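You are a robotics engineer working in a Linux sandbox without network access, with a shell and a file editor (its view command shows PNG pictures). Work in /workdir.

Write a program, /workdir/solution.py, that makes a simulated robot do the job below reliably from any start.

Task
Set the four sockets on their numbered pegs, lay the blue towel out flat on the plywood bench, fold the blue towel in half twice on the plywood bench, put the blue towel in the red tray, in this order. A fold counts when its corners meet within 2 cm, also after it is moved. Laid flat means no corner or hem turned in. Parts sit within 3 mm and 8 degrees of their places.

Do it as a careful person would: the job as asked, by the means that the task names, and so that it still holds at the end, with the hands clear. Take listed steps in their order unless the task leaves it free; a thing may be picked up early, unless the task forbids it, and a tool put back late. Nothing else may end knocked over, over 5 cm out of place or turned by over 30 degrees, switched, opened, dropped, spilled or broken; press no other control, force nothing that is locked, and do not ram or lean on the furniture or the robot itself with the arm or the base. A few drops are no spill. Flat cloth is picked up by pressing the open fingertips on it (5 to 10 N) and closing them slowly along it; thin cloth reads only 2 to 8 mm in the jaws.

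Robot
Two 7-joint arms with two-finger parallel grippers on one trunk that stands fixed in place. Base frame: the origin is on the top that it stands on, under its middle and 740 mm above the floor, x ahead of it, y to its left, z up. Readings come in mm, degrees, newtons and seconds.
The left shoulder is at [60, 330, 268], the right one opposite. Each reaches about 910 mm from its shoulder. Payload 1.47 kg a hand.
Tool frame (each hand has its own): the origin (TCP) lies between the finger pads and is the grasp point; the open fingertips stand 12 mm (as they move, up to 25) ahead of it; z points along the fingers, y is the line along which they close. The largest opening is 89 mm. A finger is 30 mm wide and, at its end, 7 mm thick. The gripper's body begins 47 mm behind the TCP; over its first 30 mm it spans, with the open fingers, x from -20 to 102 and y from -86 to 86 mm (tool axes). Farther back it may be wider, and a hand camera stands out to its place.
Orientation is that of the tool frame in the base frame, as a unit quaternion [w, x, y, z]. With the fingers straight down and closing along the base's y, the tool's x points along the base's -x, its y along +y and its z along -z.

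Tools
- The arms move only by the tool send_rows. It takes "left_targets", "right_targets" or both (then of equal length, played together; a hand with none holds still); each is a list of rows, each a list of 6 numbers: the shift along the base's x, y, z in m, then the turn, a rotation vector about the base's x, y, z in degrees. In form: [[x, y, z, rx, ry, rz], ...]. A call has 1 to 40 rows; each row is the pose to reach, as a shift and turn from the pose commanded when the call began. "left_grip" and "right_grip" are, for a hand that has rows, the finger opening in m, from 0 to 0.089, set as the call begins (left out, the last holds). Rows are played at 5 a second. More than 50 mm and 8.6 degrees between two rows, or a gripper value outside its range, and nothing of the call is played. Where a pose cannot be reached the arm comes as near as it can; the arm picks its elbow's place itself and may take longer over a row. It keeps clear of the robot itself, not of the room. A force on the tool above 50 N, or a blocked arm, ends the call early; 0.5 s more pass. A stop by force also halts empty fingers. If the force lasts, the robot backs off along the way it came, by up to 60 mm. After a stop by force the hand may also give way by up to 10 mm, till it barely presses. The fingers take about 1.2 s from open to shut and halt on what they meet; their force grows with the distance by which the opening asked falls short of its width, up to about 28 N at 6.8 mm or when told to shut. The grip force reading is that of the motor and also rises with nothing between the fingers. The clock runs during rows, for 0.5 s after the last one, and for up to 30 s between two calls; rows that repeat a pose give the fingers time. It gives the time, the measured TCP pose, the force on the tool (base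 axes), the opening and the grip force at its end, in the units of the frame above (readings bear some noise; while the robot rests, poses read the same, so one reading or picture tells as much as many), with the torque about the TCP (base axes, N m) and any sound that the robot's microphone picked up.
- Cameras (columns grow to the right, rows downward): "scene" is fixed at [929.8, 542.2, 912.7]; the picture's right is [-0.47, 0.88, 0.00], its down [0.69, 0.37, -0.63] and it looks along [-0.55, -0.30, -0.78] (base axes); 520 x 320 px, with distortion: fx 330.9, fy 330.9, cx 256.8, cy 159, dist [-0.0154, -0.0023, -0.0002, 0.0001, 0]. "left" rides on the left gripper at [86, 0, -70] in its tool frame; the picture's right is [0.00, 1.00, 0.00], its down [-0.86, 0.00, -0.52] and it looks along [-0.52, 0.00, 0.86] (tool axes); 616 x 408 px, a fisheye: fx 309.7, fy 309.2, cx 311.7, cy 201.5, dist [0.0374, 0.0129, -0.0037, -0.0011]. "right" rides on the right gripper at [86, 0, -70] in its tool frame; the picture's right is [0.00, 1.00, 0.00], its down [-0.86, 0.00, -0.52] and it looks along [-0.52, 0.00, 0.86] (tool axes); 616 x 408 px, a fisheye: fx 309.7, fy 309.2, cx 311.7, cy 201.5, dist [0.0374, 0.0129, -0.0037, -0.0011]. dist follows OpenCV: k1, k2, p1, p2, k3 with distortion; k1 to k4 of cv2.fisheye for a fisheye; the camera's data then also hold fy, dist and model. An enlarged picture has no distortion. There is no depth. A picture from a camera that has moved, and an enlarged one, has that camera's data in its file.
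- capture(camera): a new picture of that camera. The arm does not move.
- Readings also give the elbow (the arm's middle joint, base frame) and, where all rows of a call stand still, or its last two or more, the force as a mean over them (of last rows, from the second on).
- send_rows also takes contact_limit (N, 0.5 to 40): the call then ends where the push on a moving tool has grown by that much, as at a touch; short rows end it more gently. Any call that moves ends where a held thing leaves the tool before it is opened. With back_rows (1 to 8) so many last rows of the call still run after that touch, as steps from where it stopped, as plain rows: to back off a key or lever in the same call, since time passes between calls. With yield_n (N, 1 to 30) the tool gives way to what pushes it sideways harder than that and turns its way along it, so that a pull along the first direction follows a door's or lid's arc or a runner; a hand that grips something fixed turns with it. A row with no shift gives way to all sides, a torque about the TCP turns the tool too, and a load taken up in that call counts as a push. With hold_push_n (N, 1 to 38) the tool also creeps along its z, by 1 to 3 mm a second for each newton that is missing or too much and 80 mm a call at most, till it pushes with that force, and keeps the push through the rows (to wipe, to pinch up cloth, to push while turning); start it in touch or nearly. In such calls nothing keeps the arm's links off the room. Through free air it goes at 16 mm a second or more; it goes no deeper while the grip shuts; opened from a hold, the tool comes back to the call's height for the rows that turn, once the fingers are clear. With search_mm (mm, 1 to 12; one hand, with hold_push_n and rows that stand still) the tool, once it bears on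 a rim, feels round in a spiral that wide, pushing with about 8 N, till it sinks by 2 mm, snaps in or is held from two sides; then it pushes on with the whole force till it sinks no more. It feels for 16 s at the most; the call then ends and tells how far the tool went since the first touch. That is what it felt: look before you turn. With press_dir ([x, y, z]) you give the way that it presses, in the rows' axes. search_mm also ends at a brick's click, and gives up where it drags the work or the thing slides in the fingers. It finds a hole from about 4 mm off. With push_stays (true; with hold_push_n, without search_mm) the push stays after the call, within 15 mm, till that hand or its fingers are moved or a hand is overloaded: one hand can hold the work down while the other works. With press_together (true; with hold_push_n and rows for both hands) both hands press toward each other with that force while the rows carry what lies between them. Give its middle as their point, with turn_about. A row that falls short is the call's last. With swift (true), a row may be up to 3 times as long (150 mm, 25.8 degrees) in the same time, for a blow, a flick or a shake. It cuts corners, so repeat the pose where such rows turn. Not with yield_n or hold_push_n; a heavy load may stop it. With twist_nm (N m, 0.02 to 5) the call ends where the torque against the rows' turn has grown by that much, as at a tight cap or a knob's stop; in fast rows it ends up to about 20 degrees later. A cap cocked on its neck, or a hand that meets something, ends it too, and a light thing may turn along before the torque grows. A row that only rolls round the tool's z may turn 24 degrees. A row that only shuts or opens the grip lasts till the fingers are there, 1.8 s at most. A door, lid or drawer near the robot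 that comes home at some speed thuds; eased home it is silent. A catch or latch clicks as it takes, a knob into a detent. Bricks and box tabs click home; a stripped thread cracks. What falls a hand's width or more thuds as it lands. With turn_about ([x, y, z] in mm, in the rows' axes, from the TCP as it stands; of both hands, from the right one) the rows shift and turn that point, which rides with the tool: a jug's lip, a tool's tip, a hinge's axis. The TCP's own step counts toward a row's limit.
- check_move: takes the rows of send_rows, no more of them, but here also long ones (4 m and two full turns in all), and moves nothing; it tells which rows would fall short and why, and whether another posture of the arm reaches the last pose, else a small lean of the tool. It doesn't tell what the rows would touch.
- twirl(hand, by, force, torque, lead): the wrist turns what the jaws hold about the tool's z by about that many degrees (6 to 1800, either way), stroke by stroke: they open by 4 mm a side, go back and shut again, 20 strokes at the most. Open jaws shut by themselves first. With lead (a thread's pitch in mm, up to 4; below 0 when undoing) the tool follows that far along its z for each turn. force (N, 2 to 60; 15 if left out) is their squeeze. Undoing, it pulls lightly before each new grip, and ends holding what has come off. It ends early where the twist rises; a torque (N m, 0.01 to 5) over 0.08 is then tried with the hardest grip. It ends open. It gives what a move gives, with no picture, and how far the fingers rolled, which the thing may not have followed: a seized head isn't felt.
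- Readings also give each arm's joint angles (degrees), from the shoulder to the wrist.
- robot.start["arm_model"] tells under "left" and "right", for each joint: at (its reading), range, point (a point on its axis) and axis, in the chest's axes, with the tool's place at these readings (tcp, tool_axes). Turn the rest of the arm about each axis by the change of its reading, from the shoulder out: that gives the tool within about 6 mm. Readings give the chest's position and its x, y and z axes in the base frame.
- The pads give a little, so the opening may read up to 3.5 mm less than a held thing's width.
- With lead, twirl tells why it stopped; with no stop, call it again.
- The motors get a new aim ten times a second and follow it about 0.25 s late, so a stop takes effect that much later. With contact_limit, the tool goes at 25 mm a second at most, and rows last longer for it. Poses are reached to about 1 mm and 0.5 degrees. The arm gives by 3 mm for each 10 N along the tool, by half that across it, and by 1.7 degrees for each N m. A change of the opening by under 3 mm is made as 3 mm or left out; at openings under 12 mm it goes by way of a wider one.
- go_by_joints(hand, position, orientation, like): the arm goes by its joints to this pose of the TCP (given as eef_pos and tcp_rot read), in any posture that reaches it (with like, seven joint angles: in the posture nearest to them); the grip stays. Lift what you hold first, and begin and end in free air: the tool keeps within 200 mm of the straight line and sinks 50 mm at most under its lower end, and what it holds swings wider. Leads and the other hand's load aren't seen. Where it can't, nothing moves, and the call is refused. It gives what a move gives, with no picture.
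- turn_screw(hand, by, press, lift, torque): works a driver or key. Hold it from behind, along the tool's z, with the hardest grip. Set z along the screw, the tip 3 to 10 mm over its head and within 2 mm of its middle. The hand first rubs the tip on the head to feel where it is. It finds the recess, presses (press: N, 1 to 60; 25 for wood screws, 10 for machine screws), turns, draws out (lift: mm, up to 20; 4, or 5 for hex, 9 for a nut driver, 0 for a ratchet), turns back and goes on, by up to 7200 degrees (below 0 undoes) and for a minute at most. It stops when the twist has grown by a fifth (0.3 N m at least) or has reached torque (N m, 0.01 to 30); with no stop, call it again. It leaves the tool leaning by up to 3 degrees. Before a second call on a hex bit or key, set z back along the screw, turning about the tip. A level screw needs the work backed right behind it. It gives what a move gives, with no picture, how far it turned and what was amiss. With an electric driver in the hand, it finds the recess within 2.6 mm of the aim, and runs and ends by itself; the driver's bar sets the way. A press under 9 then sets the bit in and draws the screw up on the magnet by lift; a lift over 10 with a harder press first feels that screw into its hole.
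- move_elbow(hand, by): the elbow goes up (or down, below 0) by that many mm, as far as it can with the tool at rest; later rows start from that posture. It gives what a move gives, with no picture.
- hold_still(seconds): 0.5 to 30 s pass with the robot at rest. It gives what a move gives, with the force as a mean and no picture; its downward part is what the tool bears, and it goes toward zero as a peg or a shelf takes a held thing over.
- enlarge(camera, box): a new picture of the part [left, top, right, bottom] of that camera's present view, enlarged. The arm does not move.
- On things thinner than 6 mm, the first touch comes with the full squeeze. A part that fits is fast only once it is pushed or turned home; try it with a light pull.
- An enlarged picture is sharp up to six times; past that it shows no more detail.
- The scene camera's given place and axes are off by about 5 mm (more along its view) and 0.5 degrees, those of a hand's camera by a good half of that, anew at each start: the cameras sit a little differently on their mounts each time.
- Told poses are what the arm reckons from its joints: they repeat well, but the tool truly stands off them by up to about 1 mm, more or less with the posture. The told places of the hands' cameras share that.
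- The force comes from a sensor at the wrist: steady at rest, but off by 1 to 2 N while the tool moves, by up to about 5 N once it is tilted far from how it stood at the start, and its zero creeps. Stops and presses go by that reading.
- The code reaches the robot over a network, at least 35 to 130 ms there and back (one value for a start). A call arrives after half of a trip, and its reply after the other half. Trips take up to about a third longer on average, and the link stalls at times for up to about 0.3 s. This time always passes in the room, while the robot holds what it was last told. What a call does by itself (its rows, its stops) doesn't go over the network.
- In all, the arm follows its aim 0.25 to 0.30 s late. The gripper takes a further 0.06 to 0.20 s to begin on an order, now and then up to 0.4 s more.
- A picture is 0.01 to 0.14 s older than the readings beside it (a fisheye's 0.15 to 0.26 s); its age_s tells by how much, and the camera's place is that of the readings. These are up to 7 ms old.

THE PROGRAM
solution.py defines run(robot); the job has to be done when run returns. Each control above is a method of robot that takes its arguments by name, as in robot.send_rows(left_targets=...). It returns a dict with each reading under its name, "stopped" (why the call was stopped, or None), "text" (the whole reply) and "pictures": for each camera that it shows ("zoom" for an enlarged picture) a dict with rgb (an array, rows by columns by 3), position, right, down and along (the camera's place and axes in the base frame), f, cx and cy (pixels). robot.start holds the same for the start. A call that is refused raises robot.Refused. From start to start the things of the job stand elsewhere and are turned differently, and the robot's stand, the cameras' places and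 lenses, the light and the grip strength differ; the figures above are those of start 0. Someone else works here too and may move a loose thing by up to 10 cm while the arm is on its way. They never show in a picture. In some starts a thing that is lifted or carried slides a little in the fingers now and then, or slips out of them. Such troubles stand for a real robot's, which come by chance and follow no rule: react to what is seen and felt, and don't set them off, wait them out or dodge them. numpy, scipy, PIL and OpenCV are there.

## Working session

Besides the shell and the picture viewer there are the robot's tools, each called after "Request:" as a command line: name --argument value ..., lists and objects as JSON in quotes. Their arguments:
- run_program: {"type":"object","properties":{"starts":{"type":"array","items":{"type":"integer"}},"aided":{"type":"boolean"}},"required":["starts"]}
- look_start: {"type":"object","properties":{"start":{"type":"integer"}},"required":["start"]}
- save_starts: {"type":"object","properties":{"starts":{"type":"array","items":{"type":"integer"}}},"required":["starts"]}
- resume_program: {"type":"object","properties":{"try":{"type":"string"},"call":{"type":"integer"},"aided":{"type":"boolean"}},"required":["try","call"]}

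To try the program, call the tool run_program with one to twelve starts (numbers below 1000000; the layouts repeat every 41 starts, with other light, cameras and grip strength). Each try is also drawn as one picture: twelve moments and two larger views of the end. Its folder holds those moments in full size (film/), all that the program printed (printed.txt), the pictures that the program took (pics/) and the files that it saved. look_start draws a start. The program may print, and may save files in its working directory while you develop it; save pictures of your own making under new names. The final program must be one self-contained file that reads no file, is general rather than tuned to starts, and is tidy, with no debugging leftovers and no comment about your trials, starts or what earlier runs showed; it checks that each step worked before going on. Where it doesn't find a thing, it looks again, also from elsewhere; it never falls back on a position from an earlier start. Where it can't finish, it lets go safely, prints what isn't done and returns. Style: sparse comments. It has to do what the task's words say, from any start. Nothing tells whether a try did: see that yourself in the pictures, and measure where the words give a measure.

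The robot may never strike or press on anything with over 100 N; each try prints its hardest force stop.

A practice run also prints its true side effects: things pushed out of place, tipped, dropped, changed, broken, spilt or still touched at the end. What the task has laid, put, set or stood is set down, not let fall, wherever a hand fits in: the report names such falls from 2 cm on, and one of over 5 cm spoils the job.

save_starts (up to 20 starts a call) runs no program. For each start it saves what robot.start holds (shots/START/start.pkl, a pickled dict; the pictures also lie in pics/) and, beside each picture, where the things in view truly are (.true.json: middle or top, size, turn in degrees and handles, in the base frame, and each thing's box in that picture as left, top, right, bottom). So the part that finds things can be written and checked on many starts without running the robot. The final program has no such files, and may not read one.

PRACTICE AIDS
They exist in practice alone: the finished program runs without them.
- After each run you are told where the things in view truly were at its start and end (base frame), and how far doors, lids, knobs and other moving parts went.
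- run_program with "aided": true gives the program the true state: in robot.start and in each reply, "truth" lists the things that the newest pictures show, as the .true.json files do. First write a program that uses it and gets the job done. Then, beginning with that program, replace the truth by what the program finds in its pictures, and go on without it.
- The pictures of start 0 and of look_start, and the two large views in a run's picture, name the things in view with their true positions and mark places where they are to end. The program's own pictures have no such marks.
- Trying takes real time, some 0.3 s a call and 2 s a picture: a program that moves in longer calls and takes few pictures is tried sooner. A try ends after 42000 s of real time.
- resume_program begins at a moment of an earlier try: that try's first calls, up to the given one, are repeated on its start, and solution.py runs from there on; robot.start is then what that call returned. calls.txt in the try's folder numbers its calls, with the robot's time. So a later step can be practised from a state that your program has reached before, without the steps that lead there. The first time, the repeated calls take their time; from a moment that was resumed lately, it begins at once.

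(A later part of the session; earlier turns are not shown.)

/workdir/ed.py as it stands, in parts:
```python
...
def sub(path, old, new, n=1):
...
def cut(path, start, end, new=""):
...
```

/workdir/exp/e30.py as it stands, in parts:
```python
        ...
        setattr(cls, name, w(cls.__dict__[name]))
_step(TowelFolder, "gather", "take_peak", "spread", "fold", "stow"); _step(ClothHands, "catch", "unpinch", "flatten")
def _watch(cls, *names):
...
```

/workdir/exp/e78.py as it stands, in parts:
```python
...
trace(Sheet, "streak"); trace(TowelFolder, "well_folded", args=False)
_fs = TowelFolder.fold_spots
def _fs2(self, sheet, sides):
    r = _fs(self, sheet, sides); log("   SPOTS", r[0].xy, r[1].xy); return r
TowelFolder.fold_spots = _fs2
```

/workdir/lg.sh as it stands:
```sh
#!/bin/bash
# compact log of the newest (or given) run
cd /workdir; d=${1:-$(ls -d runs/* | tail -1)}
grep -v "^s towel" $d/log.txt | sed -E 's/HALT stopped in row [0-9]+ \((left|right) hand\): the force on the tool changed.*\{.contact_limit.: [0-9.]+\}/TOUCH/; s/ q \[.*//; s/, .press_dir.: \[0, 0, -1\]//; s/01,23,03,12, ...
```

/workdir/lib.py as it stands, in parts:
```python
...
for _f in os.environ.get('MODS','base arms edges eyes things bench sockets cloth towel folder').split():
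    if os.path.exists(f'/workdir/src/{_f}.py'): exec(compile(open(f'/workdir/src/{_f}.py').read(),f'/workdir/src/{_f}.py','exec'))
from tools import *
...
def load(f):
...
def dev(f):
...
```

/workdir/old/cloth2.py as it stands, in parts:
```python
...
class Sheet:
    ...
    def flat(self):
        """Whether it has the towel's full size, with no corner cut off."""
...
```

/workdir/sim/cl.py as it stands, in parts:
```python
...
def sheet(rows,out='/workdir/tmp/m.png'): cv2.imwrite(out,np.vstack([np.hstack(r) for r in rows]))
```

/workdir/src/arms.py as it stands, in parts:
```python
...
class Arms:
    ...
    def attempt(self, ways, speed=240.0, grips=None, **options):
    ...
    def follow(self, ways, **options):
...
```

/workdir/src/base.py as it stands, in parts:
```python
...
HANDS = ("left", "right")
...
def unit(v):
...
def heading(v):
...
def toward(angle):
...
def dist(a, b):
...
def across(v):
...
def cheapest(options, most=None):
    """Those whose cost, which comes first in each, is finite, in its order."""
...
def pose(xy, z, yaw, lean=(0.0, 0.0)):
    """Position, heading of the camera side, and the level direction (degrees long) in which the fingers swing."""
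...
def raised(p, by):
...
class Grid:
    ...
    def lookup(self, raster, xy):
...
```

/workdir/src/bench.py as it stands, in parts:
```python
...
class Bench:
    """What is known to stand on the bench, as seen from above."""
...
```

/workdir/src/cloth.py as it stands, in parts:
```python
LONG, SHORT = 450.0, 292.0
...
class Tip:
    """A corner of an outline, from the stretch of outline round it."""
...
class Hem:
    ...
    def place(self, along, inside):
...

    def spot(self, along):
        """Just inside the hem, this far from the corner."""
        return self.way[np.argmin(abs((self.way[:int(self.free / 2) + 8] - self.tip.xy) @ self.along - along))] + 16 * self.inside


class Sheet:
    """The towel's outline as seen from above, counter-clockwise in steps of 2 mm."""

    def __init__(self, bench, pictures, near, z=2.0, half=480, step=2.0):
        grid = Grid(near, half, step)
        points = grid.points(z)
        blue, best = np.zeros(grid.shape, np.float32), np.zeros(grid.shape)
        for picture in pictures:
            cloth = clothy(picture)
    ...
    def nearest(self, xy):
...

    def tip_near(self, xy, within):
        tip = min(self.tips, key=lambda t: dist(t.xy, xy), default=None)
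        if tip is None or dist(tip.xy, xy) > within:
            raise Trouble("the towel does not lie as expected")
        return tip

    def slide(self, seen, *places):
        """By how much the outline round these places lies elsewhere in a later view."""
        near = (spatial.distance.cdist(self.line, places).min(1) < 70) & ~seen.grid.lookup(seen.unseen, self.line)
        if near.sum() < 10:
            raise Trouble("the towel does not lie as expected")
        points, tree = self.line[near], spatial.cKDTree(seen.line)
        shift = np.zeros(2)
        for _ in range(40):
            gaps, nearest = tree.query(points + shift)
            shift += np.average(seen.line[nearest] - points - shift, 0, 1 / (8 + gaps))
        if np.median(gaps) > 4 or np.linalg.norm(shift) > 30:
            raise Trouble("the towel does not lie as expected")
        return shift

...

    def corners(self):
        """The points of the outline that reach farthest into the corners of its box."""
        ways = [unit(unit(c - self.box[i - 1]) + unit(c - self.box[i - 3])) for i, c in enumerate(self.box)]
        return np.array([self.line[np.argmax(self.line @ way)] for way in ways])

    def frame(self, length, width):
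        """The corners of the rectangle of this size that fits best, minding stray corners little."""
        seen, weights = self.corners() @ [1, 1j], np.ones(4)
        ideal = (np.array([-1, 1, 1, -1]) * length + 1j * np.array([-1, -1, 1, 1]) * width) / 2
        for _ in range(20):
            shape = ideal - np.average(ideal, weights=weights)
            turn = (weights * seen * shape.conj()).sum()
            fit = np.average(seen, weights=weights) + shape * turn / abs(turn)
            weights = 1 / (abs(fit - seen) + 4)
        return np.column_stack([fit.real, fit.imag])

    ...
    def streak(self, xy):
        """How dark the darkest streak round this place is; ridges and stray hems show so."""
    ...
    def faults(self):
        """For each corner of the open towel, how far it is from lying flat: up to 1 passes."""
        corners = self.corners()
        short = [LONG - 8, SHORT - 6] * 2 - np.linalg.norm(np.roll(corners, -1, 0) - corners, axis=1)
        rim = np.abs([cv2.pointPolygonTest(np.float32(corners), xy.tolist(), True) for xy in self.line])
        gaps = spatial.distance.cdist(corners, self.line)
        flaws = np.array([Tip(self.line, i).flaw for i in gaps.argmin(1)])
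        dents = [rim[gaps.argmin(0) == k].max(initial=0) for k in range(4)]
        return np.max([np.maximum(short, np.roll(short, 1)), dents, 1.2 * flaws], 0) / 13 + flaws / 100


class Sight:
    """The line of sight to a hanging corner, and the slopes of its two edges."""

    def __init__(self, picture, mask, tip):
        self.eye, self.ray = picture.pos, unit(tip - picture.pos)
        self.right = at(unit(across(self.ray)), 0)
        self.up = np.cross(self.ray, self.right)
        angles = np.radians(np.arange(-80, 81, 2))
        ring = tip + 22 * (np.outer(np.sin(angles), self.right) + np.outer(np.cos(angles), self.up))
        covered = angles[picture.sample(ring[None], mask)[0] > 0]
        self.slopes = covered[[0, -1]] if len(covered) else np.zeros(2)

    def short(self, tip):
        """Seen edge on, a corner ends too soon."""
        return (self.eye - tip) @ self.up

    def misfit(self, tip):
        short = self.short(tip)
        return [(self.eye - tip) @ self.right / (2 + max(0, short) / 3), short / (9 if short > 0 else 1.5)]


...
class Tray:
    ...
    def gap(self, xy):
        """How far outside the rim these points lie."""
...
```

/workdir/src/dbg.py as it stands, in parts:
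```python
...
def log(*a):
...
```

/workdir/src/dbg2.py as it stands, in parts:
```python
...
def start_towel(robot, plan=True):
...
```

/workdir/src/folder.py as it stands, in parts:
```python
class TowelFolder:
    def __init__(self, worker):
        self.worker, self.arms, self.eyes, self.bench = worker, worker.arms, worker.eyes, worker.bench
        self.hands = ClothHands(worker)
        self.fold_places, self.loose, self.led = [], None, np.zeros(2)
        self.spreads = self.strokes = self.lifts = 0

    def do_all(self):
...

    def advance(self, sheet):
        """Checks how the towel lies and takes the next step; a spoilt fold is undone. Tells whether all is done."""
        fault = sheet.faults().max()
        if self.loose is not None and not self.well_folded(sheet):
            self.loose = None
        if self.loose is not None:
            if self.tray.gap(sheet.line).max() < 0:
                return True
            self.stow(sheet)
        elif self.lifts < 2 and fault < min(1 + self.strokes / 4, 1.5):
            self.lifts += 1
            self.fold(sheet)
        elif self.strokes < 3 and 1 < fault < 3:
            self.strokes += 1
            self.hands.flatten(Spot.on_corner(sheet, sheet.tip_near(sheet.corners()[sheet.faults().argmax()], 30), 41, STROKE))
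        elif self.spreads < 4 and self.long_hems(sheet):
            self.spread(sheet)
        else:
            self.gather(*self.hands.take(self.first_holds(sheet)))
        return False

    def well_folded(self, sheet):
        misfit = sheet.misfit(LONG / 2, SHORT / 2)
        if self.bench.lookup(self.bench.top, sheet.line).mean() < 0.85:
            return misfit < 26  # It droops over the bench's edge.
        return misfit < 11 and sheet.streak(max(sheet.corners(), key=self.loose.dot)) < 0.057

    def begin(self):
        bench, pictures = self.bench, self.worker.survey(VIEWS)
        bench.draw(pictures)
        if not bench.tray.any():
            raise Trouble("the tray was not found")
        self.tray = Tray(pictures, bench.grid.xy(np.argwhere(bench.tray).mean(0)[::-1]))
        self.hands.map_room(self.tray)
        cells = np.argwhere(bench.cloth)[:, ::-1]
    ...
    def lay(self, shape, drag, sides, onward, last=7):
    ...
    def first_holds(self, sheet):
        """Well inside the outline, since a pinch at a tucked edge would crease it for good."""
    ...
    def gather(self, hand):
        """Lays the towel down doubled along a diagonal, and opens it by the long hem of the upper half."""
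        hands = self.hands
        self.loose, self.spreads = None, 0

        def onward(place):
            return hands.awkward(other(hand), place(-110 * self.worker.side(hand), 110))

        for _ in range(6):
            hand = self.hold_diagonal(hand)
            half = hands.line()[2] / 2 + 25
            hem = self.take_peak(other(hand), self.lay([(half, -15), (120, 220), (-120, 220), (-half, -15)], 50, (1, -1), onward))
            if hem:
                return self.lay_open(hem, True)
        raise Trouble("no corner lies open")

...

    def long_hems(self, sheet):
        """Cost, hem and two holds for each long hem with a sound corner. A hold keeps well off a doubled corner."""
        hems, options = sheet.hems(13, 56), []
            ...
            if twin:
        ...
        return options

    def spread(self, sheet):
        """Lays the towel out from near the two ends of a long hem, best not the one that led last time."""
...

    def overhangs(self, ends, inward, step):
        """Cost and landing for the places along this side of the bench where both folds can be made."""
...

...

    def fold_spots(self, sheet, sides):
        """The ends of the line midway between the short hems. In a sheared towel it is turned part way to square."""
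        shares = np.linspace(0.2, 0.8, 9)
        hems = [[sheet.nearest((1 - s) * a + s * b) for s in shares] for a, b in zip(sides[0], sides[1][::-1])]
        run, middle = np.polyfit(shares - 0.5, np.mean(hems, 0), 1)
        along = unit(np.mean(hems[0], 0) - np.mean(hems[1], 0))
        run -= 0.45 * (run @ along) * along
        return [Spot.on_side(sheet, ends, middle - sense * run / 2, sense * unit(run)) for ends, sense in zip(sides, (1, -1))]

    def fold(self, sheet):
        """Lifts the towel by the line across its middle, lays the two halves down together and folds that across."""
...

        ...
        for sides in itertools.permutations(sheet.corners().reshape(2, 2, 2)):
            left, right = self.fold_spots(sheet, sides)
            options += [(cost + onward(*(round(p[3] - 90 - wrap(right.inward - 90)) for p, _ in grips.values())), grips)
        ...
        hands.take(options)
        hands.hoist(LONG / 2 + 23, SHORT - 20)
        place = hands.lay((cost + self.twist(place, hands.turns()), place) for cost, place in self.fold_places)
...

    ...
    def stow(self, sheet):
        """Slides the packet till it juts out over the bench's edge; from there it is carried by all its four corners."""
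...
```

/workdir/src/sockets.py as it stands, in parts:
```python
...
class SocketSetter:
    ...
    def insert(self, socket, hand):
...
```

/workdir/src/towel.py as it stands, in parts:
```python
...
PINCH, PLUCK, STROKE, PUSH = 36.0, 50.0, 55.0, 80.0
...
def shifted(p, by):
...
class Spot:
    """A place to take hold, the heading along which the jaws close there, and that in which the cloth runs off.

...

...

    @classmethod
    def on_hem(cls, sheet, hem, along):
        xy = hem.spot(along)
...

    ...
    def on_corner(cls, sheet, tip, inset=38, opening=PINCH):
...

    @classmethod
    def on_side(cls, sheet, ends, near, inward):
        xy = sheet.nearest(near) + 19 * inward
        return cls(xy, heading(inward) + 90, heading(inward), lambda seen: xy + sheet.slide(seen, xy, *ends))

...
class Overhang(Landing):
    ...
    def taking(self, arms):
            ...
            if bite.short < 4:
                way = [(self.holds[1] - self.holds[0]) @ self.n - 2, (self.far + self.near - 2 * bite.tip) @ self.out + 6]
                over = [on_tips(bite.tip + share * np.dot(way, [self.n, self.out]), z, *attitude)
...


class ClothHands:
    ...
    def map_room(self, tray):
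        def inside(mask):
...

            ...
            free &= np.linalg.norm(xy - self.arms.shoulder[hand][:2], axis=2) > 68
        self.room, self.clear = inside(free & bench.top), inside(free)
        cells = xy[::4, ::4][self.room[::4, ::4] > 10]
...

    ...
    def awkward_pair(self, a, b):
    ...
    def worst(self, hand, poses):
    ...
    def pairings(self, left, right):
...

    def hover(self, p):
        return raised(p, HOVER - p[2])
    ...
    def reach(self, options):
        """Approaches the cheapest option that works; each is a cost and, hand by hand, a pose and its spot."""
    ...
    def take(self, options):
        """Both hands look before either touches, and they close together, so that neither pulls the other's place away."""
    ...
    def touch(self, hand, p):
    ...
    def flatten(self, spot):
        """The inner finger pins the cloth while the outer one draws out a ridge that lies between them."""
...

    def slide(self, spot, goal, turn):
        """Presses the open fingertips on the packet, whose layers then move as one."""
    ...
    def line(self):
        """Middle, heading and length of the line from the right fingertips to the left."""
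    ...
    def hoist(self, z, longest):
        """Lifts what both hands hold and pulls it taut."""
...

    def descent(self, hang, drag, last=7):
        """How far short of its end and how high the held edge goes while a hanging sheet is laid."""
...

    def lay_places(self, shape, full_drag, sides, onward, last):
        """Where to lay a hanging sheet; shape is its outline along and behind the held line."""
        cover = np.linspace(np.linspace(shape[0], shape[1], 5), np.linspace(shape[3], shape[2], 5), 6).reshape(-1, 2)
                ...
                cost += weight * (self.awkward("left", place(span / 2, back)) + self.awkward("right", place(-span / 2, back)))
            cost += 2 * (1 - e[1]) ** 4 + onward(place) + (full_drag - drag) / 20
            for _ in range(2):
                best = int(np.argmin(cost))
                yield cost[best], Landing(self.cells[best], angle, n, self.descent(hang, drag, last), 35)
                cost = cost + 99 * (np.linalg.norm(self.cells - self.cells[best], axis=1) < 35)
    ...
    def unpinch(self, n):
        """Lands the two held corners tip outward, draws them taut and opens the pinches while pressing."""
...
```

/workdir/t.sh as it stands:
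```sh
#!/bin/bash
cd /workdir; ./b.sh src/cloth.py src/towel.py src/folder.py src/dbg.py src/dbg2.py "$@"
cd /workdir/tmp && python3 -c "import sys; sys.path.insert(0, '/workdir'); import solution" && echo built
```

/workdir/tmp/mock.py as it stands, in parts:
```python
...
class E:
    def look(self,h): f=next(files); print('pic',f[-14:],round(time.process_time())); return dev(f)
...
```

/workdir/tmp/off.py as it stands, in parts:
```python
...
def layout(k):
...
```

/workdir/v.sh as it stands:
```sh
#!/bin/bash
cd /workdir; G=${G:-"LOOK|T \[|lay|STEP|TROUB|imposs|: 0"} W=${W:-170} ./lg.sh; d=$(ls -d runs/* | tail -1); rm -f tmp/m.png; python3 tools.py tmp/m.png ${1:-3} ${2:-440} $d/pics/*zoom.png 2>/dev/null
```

```bash
cd /workdir && cat ed.py && cp -r src src_bak123 && cat > tmp/ed2.py <<'E'
import sys; sys.path.insert(0,'/workdir')
from ed import *
cut(T,"    @classmethod\n    def on_hem","    @classmethod\n    def on_corner","")
sub(T,'''    def slide(self, spot, goal, turn):''','''    def smooth(self, spots):
        """Presses on two opposite corners and strokes them apart."""
        arms, grips = self.arms, self.reach(self.pairs(*spots))
        arms.follow({hand: [raised(p, 16)] for hand, (p, _) in grips.items()})
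        for hand, (p, _) in grips.items():
            self.touch(hand, p)
        arms.attempt({hand: [shifted(arms.aim[hand], -16 * toward(spot.inward))] for hand, (_, spot) in grips.items()}, speed=25)
        arms.attempt({hand: [raised(arms.aim[hand], 80)] for hand in HANDS})

    def slide(self, spot, goal, turn):''')
sub(T,'''    def hover(self, p):''','''    def pairs(self, a, b):
        return [*self.pairings(a, b), *self.pairings(b, a)]

    def hover(self, p):''')
sub(T,"@ self.out + 6]","@ self.out + 11]")
sub(T,"self.room, self.clear = inside(free & bench.top), inside(free)","self.room, self.clear, self.void = inside(free & bench.top), inside(free), inside(free & ~bench.top)")
cut(T,"    def descent(self, hang, drag, last=7):","    def lay_places",'''    def descent(self, hang, drag, last, dipping):
        """How far short of its end and how high the held edge goes while a hanging sheet is laid."""
        start = hang + drag + 45
        if dipping:
            return [(start, hang + 22), (start, hang - 70), (170, 115), (65, 70), (0, last)]
        taut = [(hang * u ** 2 + drag * (0.6 * u ** 3 + 0.4 * u), hang * u) for u in (0.85, 0.65, 0.45, 0.25)]
        return [(start, hang + 22), *taut, (0, last)]

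''')
sub(T,'''        """Where to lay a hanging sheet; shape is its outline along and behind the held line."""''','''        """Where to lay a hanging sheet, best drawn in over the bench's edge; shape is its outline along and behind the held line."""''')
sub(T,'''            cost += 2 * (1 - e[1]) ** 4 + onward(place) + (full_drag - drag) / 20
''','''            dipping = np.min([self.bench.lookup(self.void, place(s, hang + drag + 45)) for s, _ in shape], 0) > 35
            cost += 2 * (1 - e[1]) ** 4 + onward(place) + (full_drag - drag) / 20 - 5 * dipping * (len(sides) == 1)
''')
sub(T,"self.descent(hang, drag, last), 35)","self.descent(hang, drag, last, dipping[best]), 35)")

cut(C,"    def spot(self, along):","class Sheet:","\n")
cut(C,"    def tip_near(self","    def slide(self, seen","")
cut(C,"    def corners(self):","    def frame(self",'''    def ends(self):
        """The tips that reach farthest into the corners of the outline's box; each two share a long side."""
        ways = [unit(unit(c - self.box[i - 1]) + unit(c - self.box[i - 3])) for i, c in enumerate(self.box)]
        return [Tip(self.line, np.argmax(self.line @ way)) for way in ways]

    def corners(self):
        return np.array([tip.xy for tip in self.ends()])

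''')
cut(C,"        gaps = spatial.distance.cdist(corners, self.line)","class Sight:",'''        owners = spatial.distance.cdist(corners, self.line).argmin(0)
        flaws, dents = np.array([(tip.flaw, rim[owners == k].max(initial=0)) for k, tip in enumerate(self.ends())]).T
        return np.max([np.maximum(short, np.roll(short, 1)), dents, 1.2 * flaws], 0) / 13 + (flaws + dents) / 200


''')

sub(F,'''        self.spreads = self.strokes = self.lifts = 0
''','''        self.tries = self.spreads = self.smoothings = self.lifts = 0
        self.stroked = []
''')
cut(F,"    def advance(self, sheet):","    def well_folded",'''    def advance(self, sheet):
        """Checks how the towel lies and takes the next step; a spoilt fold is undone. Tells whether all is done."""
        if self.loose is not None and self.well_folded(sheet):
            if self.tray.gap(sheet.line).max() < 0:
                return True
            self.stow(sheet)
            return False
        self.loose, tips = None, sheet.ends()
        shear = dist(tips[0].xy, tips[2].xy) - dist(tips[1].xy, tips[3].xy)
        if self.lifts > 1 or sheet.faults().max() > min(0.93 + 0.07 * self.tries, 1.6):
            self.tries += 1
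            self.open_out(sheet)
        elif abs(shear) > 10 + 5 * self.smoothings and self.smoothings < 2:
            self.smoothings += 1
            self.hands.smooth([Spot.on_corner(sheet, tip, 48) for tip in tips[int(shear > 0)::2]])
        else:
            self.lifts += 1
            self.fold(sheet)
        return False

    def open_out(self, sheet):
        """A ridge at a corner is stroked flat. What is turned under would be creased by that, and has to hang out."""
        hands, tips, faults = self.hands, sheet.ends(), sheet.faults()
        worst, (a, b) = tips[faults.argmax()], tips[2:] if faults.argmax() < 2 else tips[:2]
        if (self.lifts < 2 and faults.max() < 3 and all(dist(worst.xy, xy) > 80 for xy in self.stroked)
                and ((worst.xy - sheet.middle) @ self.led > 0 or sheet.streak(worst.xy) > 0.045)):
            self.stroked.append(worst.xy)
            hands.flatten(Spot.on_corner(sheet, worst, 41, STROKE))
        elif self.spreads < 2 and max(a.flaw, b.flaw) < 13 and -20 < dist(a.xy, b.xy) - LONG < 10 and sheet.area > 0.6 * LONG * SHORT:
            self.spread(sheet, a, b)
        else:
            self.gather(*hands.take(self.first_holds(sheet)))

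''')
cut(F,"    def long_hems(self, sheet):","    def overhangs",'''    def spread(self, sheet, *tips):
        """Lays the towel out anew from the two ends of a long hem."""
        hands = self.hands
        self.spreads += 1
        hands.take(hands.pairs(*(Spot.on_corner(sheet, tip) for tip in tips)))
        self.lay_open(sheet.middle - hands.line()[0], hands.line()[2] + 9)

    def lay_open(self, inside, longest):
        """The held hem leads, so that it is not turned over."""
        hands = self.hands
        side = -np.sign(across(toward(hands.line()[1])) @ inside)
        hands.hoist(310, longest)

        def onward(place):
            return hands.awkward_pair(place(0, -25), place(0, 250)) + hands.awkward_pair(place(190, 235), place(-190, 235)) / 4

        self.led = self.lay([(225, -35), (225, 262), (-225, 262), (-225, -35)], 70, [side], onward, 26)
        self.stroked, self.smoothings, self.lifts = [], 0, 0
        hands.unpinch(self.led)

''')
sub(F,"return self.lay_open(hem, True)","return self.lay_open(hem.inside, 440)")
cut(F,"    def fold_spots(self","    def fold(self, sheet):",'''    def fold_spots(self, sheet, sides):
        """The middles of the long hems, between the short hems as these run near their ends."""
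        a, b = (np.mean([sheet.nearest(p + s * (q - p)) - s * (q - p) for p, q in zip(own, far[::-1]) for s in np.linspace(0.05, 0.3, 6)], 0)
                for own, far in (sides, sides[::-1]))
        return [Spot.on_side(sheet, sides[0], a, unit(b - a)), Spot.on_side(sheet, sides[1], b, unit(a - b))]

''')
sub(F,"hands.hoist(LONG / 2 + 23, SHORT - 20)","hands.hoist(LONG / 2 + 23, SHORT - 28)")
E
python3 tmp/ed2.py && cat > tmp/mid2.py <<'E'
import sys; sys.path.insert(0,'/workdir')
from lib import *
B=Bench(); B.top=np.ones(B.grid.shape,bool); B.wall=~B.top; R=[]
for name,step,f,C,top in pickle.load(open('/workdir/tmp/flats.pkl','rb')):
    S=Sheet(B,[dev(f)],C.mean(0)[:2])
    if S.faults().max()>1.15: continue
    sides=S.corners().reshape(2,2,2); row=[]
    for own,far in (sides,sides[::-1]):
        a,b=min(((0,1),(3,2)),key=lambda k:dist((C[k[0],:2]+C[k[1],:2])/2,own.mean(0))); e=unit((C[b]-C[a])[:2]); m=(C[a]+C[b])[:2]/2+0.5
        est=[own.mean(0)]+[np.mean([S.nearest(p+s*(q-p))-s*(q-p) for p,q in zip(own,far[::-1]) for s in np.linspace(lo,hi,6)],0) for lo,hi in ((0.03,0.15),(0.05,0.3),(0.1,0.5))]
        row+=[(x-m)@e for x in est]; R.append(row[-4:])
    print(name,np.round(row,1))
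print(np.mean(R,0),np.std(R,0),np.abs(R).max(0))
E
python3 tmp/mid2.py
```

```text
T, F, C = "src/towel.py", "src/folder.py", "src/cloth.py"
def sub(path, old, new, n=1):
    s = open(path).read()
    assert s.count(old) >= 1, (path, old[:60])
    open(path, "w").write(s.replace(old, new, n))
def cut(path, start, end, new=""):
    s = open(path).read(); i = s.index(start); j = s.index(end, i + 1) if end else len(s)
    open(path, "w").write(s[:i] + new + s[j:])
119_0#40 [ 1.5  0.9  0.9  0.6 -0.1 -0.6 -1.2 -1.2]
119_1#43 [-0.3 -0.  -0.  -0.  -2.2 -1.6 -2.  -1.7]
119_12#51 [-0.6 -1.2 -0.9 -0.6 -0.9 -2.1 -0.7 -0. ]
119_12#82 [0.3 0.6 0.7 1.2 1.2 1.1 1.4 1.9]
119_13#50 [ 1.4 -1.1 -0.7 -0.1 -1.1 -0.7 -1.3 -1.8]
119_13#52 [-0.6 -2.6 -3.3 -2.9 -1.7 -2.7 -3.3 -3.8]
119_17#50 [2.8 4.1 4.8 5.5 0.3 2.6 2.6 2.8]
119_20#37 [-5.  -4.6 -4.6 -4.9 -2.9 -2.7 -4.  -4.4]
119_21#66 [-1.9 -0.3 -1.3 -2.   0.4 -0.4 -0.3 -0.3]
119_26#45 [ 0.  -0.5  0.1 -0.1 -6.5 -6.8 -7.6 -7.6]
119_6#47 [-1.7 -2.2 -1.5 -2.2 -2.2 -2.2 -3.  -3.1]
119_6#49 [ 1.4 -0.8 -1.3 -1.5 -0.5 -0.8 -1.4 -2.3]
119_9#62 [ 6.4  8.4  7.9  7.1 -0.1 -1.  -2.1 -2. ]
123_45#54 [-1.4  0.   0.5  1.   1.3  2.3  4.4  5. ]
123_45#56 [-1.2 -0.3 -0.1  0.3  2.3  2.5  3.4  3.9]
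123_45#59 [-0.3  0.   0.4  1.3  0.7  2.5  2.9  3.4]
123_46#40 [ 0.1 -0.6 -0.6 -0.1 -1.5 -0.2 -0.4 -0.4]
123_51#78 [-1.2 -1.  -1.1 -0.7 -0.2  1.7  2.2  2.2]
123_52#40 [-2.1 -3.  -3.  -3.2 -2.7 -2.6 -3.5 -4. ]
123_55#53 [-4.1 -4.7 -5.4 -6.  -3.3 -4.9 -5.3 -5.6]
123_64#48 [ 0.3  0.3  0.  -0.   1.9  1.2  2.   2. ]
123_71#76 [-3.  -4.5 -7.1 -7.6 -1.9 -2.2 -3.  -3.8]
123_80#57 [3.1 3.5 4.1 5.  4.1 4.2 5.6 6.3]
123_9#82 [3.1 4.2 3.5 2.8 2.1 1.5 0.8 0.8]
[-0.34 -0.36 -0.45 -0.44] [2.33 2.74 3.17 3.38] [6.47 8.38 7.86 7.58]
```

```bash
cd /workdir && cat > tmp/ed3.py <<'E'
import sys; sys.path.insert(0,'/workdir')
from ed import *
cut(F,"    def fold_spots(self","    def fold(self, sheet):","")
sub(F,"left, right = self.fold_spots(sheet, sides)","left, right = Spot.mid_hem(sheet, *sides), Spot.mid_hem(sheet, *sides[::-1])")
cut(T,"    def on_side(cls","        return cls(xy, heading(inward) + 90",'''    def mid_hem(cls, sheet, ends, opposite):
        inward = unit((opposite - ends).sum(0))
        xy = sheet.nearest(ends.mean(0)) + 19 * inward
''')
sub('exp/e78.py','''_fs = TowelFolder.fold_spots
def _fs2(self, sheet, sides):
    r = _fs(self, sheet, sides); log("   SPOTS", r[0].xy, r[1].xy); return r
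TowelFolder.fold_spots = _fs2
''','')
sub('exp/e30.py','"unpinch", "flatten")','"unpinch", "flatten", "smooth")')
E
python3 tmp/ed3.py && cat > exp/e80.py <<'E'
def run(robot):
    F = start_towel(robot); A = F.arms; F.led = toward(-40)
    F.gather = F.spread = F.first_holds = None
    with contextlib.suppress(TypeError, Trouble):
        for k in range(6):
            if F.advance(F.look()): break
E
./t.sh exp/e30.py exp/e63.py exp/e78.py exp/e80.py; cat tmp/mock.py; grep -n "#40\] LOOK" runs/123_start46/log.txt | cut -c1-60; grep -n -B6 "#40\] LOOK" runs/123_start46/log.txt | cut -c1-150; awk '$0 ~ /t[ =:]*3[0-4][0-9]\./' runs/123_start46/calls.txt | cut -c1-100 | tail -40; head -3 runs/123_start46/calls.txt
```

```text
built
import sys; sys.path.insert(0,'/workdir')
from lib import *
d,k,n0=sys.argv[1],int(sys.argv[2]),int(sys.argv[3])
src=open('/workdir/tmp/off.py').read(); exec(src[src.index('def things'):src.index('if __name__')])
F=layout(k); A=F.arms; W=F.worker
A.aim={h:pose((200,620*W.side(h)),300,60*W.side(h)) for h in HANDS}
def send(self,tracks,grips=None,**o):
    for h,t in tracks.items(): self.rows(h,t); self.aim[h]=np.array(t[-1],float)
    return 'touch' if o.get('contact_limit')==4 else None
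Arms.send=send; Arms.possible=lambda s,w: not s.clashes(s.tracks(w,240)); Arms.wait=lambda s,t:None; Arms.width=lambda s,h:4.5
Arms.joints=lambda s,h:np.zeros(7); Arms.force=lambda s,h:np.zeros(3); Arms.pos=lambda s,h:s.aim[h][:3]
files=iter(sorted(glob.glob(f'/workdir/runs/{d}/*.pkl'))[n0-1:])
class E:
    def look(self,h): f=next(files); print('pic',f[-14:],round(time.process_time())); return dev(f)
F.eyes=F.hands.eyes=E(); F.near=np.array([380,100.]); F.axis=toward(90); F.plan_folds(); del F.find_edge
print(len(F.fold_places),[(round(c,1),p.keeper,p.skew,p.near.round()) for c,p in F.fold_places[:2]])
for i in range(4):
    r=F.advance(F.look()); print('adv',r,F.loose,{h:p.round() for h,p in A.aim.items()})
    if r: break
132:[331.8 #40] LOOK Sheet(area 96.7 box 458x293 hid 0 ([ 36
126-   HALT stopped in row 1 (left hand): the force on the tool changed by as much as was asked; the commanded pose now lies on the row's line, as far
127-   HALT stopped in row 1 (right hand): the force on the tool changed by as much as was asked; the commanded pose now lies on the row's line, as fa
128-    {'left': 40, 'right': 40}  l t 315.9 [597.7 142.6  25.7] [25.  0. -0.] F [0.8 0.2 2.5] w 40.1 0.0 q [-122  -46  134  102   42   51   17] ez 44
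129-    {'left': 40, 'right': 40}  r t 315.9 [ 344.2 -158.9   25.5] [17. -0.  0.] F [-0.4  0.   4.9] w 39.5 0.1 q [  7   0  24 158   0  22  14] ez 561
130-[326.6 #39 cpu0.0] unwind (left, [200. 620. 300.  60.   0.   0.], (-64, -32, 0, 134, 0, 78, 0)) -> None
131-    {'left': 89.0}  l t 330.7 [328.8 118.6 400. ] [-45.  11. -11.] F [ 0.4  0.6 -0.3] w 88.7 0.1 q [-16 -48  30 125  32  86 -36] ez 498.0
132:[331.8 #40] LOOK Sheet(area 96.7 box 458x293 hid 0 ([ 361. -216.] a91 f4) ([630. 134.] a88 f6) ([401. 294.] a97 f4) ([129. -46.] a90 f4)) misfit [
1 4.5 s send_rows
2 7.9 s send_rows
3 9.0 s hold_still
```

```bash
cd /workdir && awk '$2>312 && $2<334' runs/123_start46/calls.txt; cat > tmp/dip.py <<'E'
from off import *
for k in (0,3,5,8,16,18,24,6,13,30):
    F=layout(k); H=F.hands; A=F.arms; A.aim={'left':pose((300,200),310,0),'right':pose((300,-200),310,0)}
    onward=lambda place: H.awkward_pair(place(0, -25), place(0, 250)) + H.awkward_pair(place(190, 235), place(-190, 235)) / 4
    for side in (1,-1):
        o=cheapest(H.lay_places([(225, -35), (225, 262), (-225, 262), (-225, -35)],70,[side],onward,26),5)
        print(k,F.stand,side,[(round(float(c),1),p.end.round().tolist(),p.angle,p.descent[0][0],'DIP' if len(p.descent)==5 else '') for c,p in o])
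E
cd tmp && python3 dip.py | sed 's/np.float64//g'
```

```text
204 312.1 s send_rows
205 313.3 s send_rows
206 314.4 s send_rows
207 315.9 s send_rows
208 316.9 s send_rows
209 318.1 s send_rows
210 322.1 s send_rows
211 323.3 s send_rows
212 326.6 s go_by_joints
213 326.7 s check_move
214 330.7 s send_rows
215 331.8 s hold_still
216 331.9 s capture
217 332.6 s check_move
0 A 1 [(-2.8, [280.0, 160.0], 50, (377.0), 'DIP'), (-2.6, [280.0, 160.0], 40, (377.0), 'DIP'), (-1.1, [260.0, 120.0], 50, (377.0), 'DIP'), (3.9, [240.0, 160.0], 60, (377.0), ''), (4.8, [280.0, 160.0], 50, (312.0), '')]
0 A -1 [(4.0, [440.0, 0.0], 50, (377.0), ''), (5.0, [440.0, 0.0], 50, (312.0), ''), (5.7, [420.0, -20.0], 40, (377.0), ''), (6.5, [420.0, -20.0], 40, (312.0), ''), (6.6, [480.0, 20.0], 50, (377.0), '')]
3 A 1 [(-2.5, [280.0, 160.0], 40, (377.0), 'DIP'), (-1.7, [260.0, 140.0], 50, (377.0), 'DIP'), (4.9, [280.0, 160.0], 40, (312.0), ''), (5.1, [300.0, 140.0], 50, (377.0), 'DIP'), (5.4, [280.0, 120.0], 40, (377.0), 'DIP')]
3 A -1 [(5.4, [440.0, -20.0], 50, (377.0), ''), (5.7, [420.0, -20.0], 40, (377.0), ''), (6.5, [420.0, -20.0], 40, (312.0), ''), (6.7, [440.0, -20.0], 50, (312.0), ''), (9.2, [420.0, 20.0], 50, (377.0), '')]
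5 A 1 [(-2.8, [280.0, 160.0], 50, (377.0), 'DIP'), (-2.6, [280.0, 160.0], 40, (377.0), 'DIP'), (-2.2, [320.0, 200.0], 40, (377.0), 'DIP'), (-2.2, [320.0, 200.0], 50, (377.0), 'DIP'), (3.9, [240.0, 160.0], 60, (377.0), '')]
5 A -1 [(3.5, [460.0, 20.0], 50, (377.0), ''), (4.6, [500.0, 60.0], 50, (377.0), ''), (4.7, [460.0, 20.0], 50, (312.0), ''), (5.3, [440.0, 0.0], 40, (377.0), ''), (5.8, [440.0, 0.0], 40, (312.0), '')]
8 A 1 [(-2.7, [260.0, 140.0], 50, (377.0), 'DIP'), (-2.6, [280.0, 160.0], 40, (377.0), 'DIP'), (-0.8, [300.0, 160.0], 50, (377.0), 'DIP'), (4.7, [280.0, 200.0], 40, (377.0), ''), (4.9, [260.0, 140.0], 50, (312.0), '')]
8 A -1 [(4.0, [440.0, 0.0], 50, (377.0), ''), (5.0, [440.0, 0.0], 50, (312.0), ''), (5.3, [440.0, 0.0], 40, (377.0), ''), (5.9, [440.0, 0.0], 40, (312.0), ''), (6.9, [480.0, 20.0], 50, (377.0), '')]
16 A 1 [(-2.7, [260.0, 140.0], 50, (377.0), 'DIP'), (-2.6, [280.0, 160.0], 40, (377.0), 'DIP'), (-0.8, [300.0, 160.0], 50, (377.0), 'DIP'), (3.9, [240.0, 160.0], 60, (377.0), ''), (4.9, [260.0, 140.0], 50, (312.0), '')]
16 A -1 [(4.0, [440.0, 0.0], 50, (377.0), ''), (5.0, [440.0, 0.0], 50, (312.0), ''), (5.7, [420.0, -20.0], 40, (377.0), ''), (6.5, [420.0, -20.0], 40, (312.0), ''), (7.6, [440.0, 40.0], 50, (377.0), '')]
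18 A 1 [(-2.7, [260.0, 140.0], 50, (377.0), 'DIP'), (-0.6, [280.0, 140.0], 40, (377.0), 'DIP'), (4.9, [260.0, 140.0], 50, (312.0), ''), (6.2, [240.0, 140.0], 60, (377.0), ''), (6.9, [280.0, 140.0], 40, (312.0), '')]
18 A -1 [(4.6, [440.0, 0.0], 50, (377.0), ''), (5.7, [440.0, 0.0], 50, (312.0), ''), (6.9, [420.0, -40.0], 40, (377.0), ''), (8.0, [420.0, -40.0], 40, (312.0), ''), (11.3, [440.0, -40.0], 50, (377.0), '')]
24 A 1 [(-2.7, [260.0, 140.0], 50, (377.0), 'DIP'), (-2.6, [280.0, 160.0], 40, (377.0), 'DIP'), (4.9, [260.0, 140.0], 50, (312.0), ''), (4.9, [280.0, 160.0], 40, (312.0), ''), (5.1, [300.0, 140.0], 50, (377.0), 'DIP')]
24 A -1 [(4.6, [440.0, 0.0], 50, (377.0), ''), (5.7, [440.0, 0.0], 50, (312.0), ''), (5.7, [420.0, -20.0], 40, (377.0), ''), (6.5, [420.0, -20.0], 40, (312.0), ''), (9.4, [420.0, 20.0], 40, (377.0), '')]
6 B 1 [(8.7, [200.0, 0.0], 90, (377.0), 'DIP'), (9.0, [200.0, -40.0], 90, (377.0), 'DIP'), (15.5, [180.0, -60.0], 100, (377.0), ''), (15.9, [180.0, -100.0], 100, (377.0), ''), (16.7, [180.0, 20.0], 80, (377.0), '')]
6 B -1 [(11.9, [420.0, 0.0], 90, (377.0), ''), (12.3, [420.0, -40.0], 90, (377.0), ''), (12.4, [420.0, 0.0], 90, (312.0), ''), (12.7, [420.0, -40.0], 90, (312.0), ''), (13.7, [380.0, -20.0], 80, (312.0), '')]
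13 B 1 [(8.7, [200.0, 0.0], 90, (377.0), 'DIP'), (9.0, [200.0, 40.0], 90, (377.0), 'DIP'), (15.5, [180.0, 60.0], 80, (377.0), ''), (15.9, [180.0, 100.0], 80, (377.0), ''), (16.7, [180.0, -20.0], 100, (377.0), '')]
13 B -1 [(11.9, [420.0, 0.0], 90, (377.0), ''), (12.3, [420.0, 40.0], 90, (377.0), ''), (12.4, [420.0, 0.0], 90, (312.0), ''), (12.7, [420.0, 40.0], 90, (312.0), ''), (13.8, [380.0, 0.0], 80, (312.0), '')]
30 B 1 [(8.7, [200.0, 0.0], 90, (377.0), 'DIP'), (9.9, [220.0, 40.0], 90, (377.0), 'DIP'), (16.7, [180.0, 20.0], 80, (377.0), ''), (16.7, [180.0, -20.0], 100, (377.0), ''), (17.0, [200.0, 0.0], 90, (312.0), '')]
30 B -1 [(11.9, [420.0, 0.0], 90, (377.0), ''), (12.4, [420.0, 0.0], 90, (312.0), ''), (12.7, [440.0, 40.0], 90, (377.0), ''), (13.6, [440.0, 40.0], 90, (312.0), ''), (13.8, [380.0, 20.0], 100, (312.0), '')]
```

Request:
resume_program --try "123_start46" --call 216 --aided true

```text
start 46: the program ran to its end; ended at 494 s after 101 calls; force stops 0; side effects: none; picture: runs/124_start46/film.png
truly, at the start (base frame, mm): thirteen millimetre socket middle [234.0, 83.0, 19.0], turned -156.0 degrees; seventeen millimetre socket middle [320.0, -147.0, 19.0], turned -44.0 degrees; nineteen millimetre socket middle [256.0, -164.0, 19.0], turned 147.0 degrees; twenty-four millimetre socket middle [294.0, -60.0, 19.0], turned 43.0 degrees; blue towel middle [423.0, 107.0, 16.0], its own corners [[388.0, 64.0, 1.0], [523.0, 133.0, 1.0], [485.0, 177.0, 15.0], [301.0, 42.0, 1.0]], 26% lying open; plywood bench top [318.0, 247.0, 0.0], turned 45.0 degrees; red tray top [637.0, 469.0, 4.0], turned 52.0 degrees; red tray middle [637.0, 469.0, 15.0], turned 52.0 degrees
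truly, at the end (base frame, mm): thirteen millimetre socket middle [188.0, -190.0, 31.0], turned -134.0 degrees; seventeen millimetre socket middle [152.0, -154.0, 31.0], turned -45.0 degrees; nineteen millimetre socket middle [115.0, -117.0, 31.0], turned -134.0 degrees; twenty-four millimetre socket middle [78.0, -80.0, 31.0], turned 43.0 degrees; blue towel middle [305.0, -74.0, 4.0], its own corners [[293.0, -198.0, 6.0], [300.0, -196.0, 4.0], [280.0, -208.0, 1.0], [288.0, -206.0, 1.0]], 27% lying open; plywood bench top [318.0, 247.0, 0.0], turned 45.0 degrees; red tray top [637.0, 469.0, 4.0], turned 52.0 degrees
```

```bash
cd /workdir; G="LOOK|T \[|lay|STEP|TROUB|imposs|REL|streak" W=210 ./v.sh 4 400; grep -A10 "STEP smooth" runs/124*/log.txt | cut -c1-330
```

```text
[371.7 #9] LOOK Sheet(area 96.4 box 457x292 hid 0 ([ 362. -215.] a90 f4) ([631. 134.] a89 f5) ([401. 294.] a98 f4) ([132. -44.] a90 f4)) misfit [18, 84, 131] faults [0.8 0.8 0.4 0.5]
 T [[122, -45, 1], [397, 300, 4], [634, 137, 1], [358, -218, 0]] 0.97 7.0 [441, 450, 293, 288, 543, 519]
[371.7 #9] STEP smooth
[398.6 #10] LOOK Sheet(area 99.9 box 456x294 hid 0 ([ 362. -226.] a93 f5) ([627. 132.] a93 f5) ([397. 302.] a91 f5) ([132. -54.] a89 f5)) misfit [5, 84, 132] faults [0.5 0.5 0.5 0.5]
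 T [[124, -54, 1], [396, 309, 4], [631, 135, 1], [360, -228, -4]] 1.0 6.0 [454, 453, 293, 292, 541, 538]
[398.6 #10] STEP fold
 HANG T [[253, 122, 30], [260, 126, 34], [498, -42, 30], [491, -48, 30]] 0.05 258.0 [9, 9, 292, 291, 295, 289]
[441.5 #12 cpu0.8] lay -> Over(left skew 20 edge [526. -43.] near [557. -74.] far [ 292. -198.])
 prerelease T [[549, -63, -30], [542, -73, -23], [284, -203, 1], [292, -201, 1]] 0.5 17.0 [14, 8, 293, 290, 301, 282]
 PEEK T [[548, -63, -30], [542, -73, -24], [284, -203, 1], [292, -201, 1]] 0.5 17.0 [13, 8, 292, 290, 300, 282]
 find_pairs T [[548, -63, -30], [542, -73, -24], [284, -203, 1], [292, -201, 1]] 0.5 17.0 [13, 8, 292, 290, 300, 282]
 REL once near [[-3.0, 14.0], [-13.0, 8.0]] far [[-3.0, -1.0], [5.0, -2.0]]
 bite T [[555, -70, 13], [546, -77, 13], [287, -204, 1], [295, -202, 1]] 0.5 17.0 [11, 8, 292, 289, 300, 281]
 preslip T [[289, -194, 22], [306, -191, 21], [282, -208, 2], [290, -206, 1]] 0.27 26.0 [17, 8, 24, 35, 25, 30]
 REL (out,n) nearUp nearLow farLow farUp [[0, 6], [17, 1], [-12, -3], [-4, -5]] MAX 35
 turn_over T [[293, -198, 6], [300, -196, 4], [280, -208, 1], [288, -206, 1]] 0.27 24.0 [8, 8, 11, 24, 17, 16]
 REL (out,n) nearUp nearLow farLow farUp [[4, 2], [11, 1], [-12, -1], [-4, -3]] MAX 24
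[493.4 #14] LOOK Sheet(area 26.5 box 236x156 hid 0 ([ 282. -204.] a92 f5) ([ 419. -145.] a86 f3) ([315. 64.] a87 f4) ([188. -5.] a92 f6)) misfit [140, 58, 6] faults [17.3 17.3 16.1 16.1]
 T [[293, -198, 6], [300, -196, 4], [280, -208, 1], [288, -206, 1]] 0.27 24.0 [8, 8, 11, 24, 17, 16]
 REL (out,n) nearUp nearLow farLow farUp [[4, 2], [11, 1], [-12, -1], [-4, -3]] MAX 24
[493.4 #14 cpu0.0] streak ([ 281.3 -203.3]) -> 0.11
[371.7 #9] STEP smooth
    {'left': 36.0}  l t 375.2 [406.4 247.4 150. ] [7. 0. 0.] F [ 0.3  0.5 -0.2] w 35.5 0.1 q [-56 -39  66 144  40  61 -12] ez 510.0
    {'right': 36.0}  r t 378.4 [ 353.  -168.2  150. ] [9. 0. 0.] F [-0.3 -0.3  0.2] w 35.9 0.2 q [ 26 -20   3 151   1  50  19] ez 561.0
   HALT stopped in row 2 (left hand): the force on the tool changed by as much as was asked; the commanded pose now lies on the row's line, as far along as th  {'contact_limit': 4} l t 382.0 [407.2 246.4  26.3] [7. 0. 0.] F [0.  0.9 1.2] w 35.9 0.3 q [-82 -28 103 149  51  36 -16] ez 521.0
   HALT stopped in row 2 (right hand): the force on the tool changed by as much as was asked; the commanded pose now lies on the row's line, as far along as t  {'contact_limit': 4} r t 383.6 [ 353.9 -167.9   26. ] [ 9.  0. -0.] F [-0.6 -0.5  1.5] w 36.5 0.1 q [ 25   1   4 157   0  22  21] ez 560.0
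[394.2 #9 cpu0.0] unwind (left, [200. 620. 300.  60.   0.   0.], (-64, -32, 0, 134, 0, 78, 0)) -> None
    {'left': 89.0}  l t 397.5 [337.5  88.3 399.9] [-45.  11. -11.] F [0.5 0.7 0.1] w 88.7 0.0 q [-18 -46  35 122  33  84 -33] ez 503.9
[398.6 #10] LOOK Sheet(area 99.9 box 456x294 hid 0 ([ 362. -226.] a93 f5) ([627. 132.] a93 f5) ([397. 302.] a91 f5) ([132. -54.] a89 f5)) misfit [5, 84, 132] faults [0.5 0.5 0.5 0.5]
 T [[124, -54, 1], [396, 309, 4], [631, 135, 1], [360, -228, -4]] 1.0 6.0 01,23,03,12,02,13: [454, 453, 293, 292, 541, 538]
[398.6 #10] STEP fold
    {'left': 36.0}  l t 403.1 [292.5 108.7 230.1] [94. -4.  2.] F [ 0.5  0.7 -0.1] w 35.5 0.0 q [-45 -73  57 134  52 103  86] ez 382.9
```

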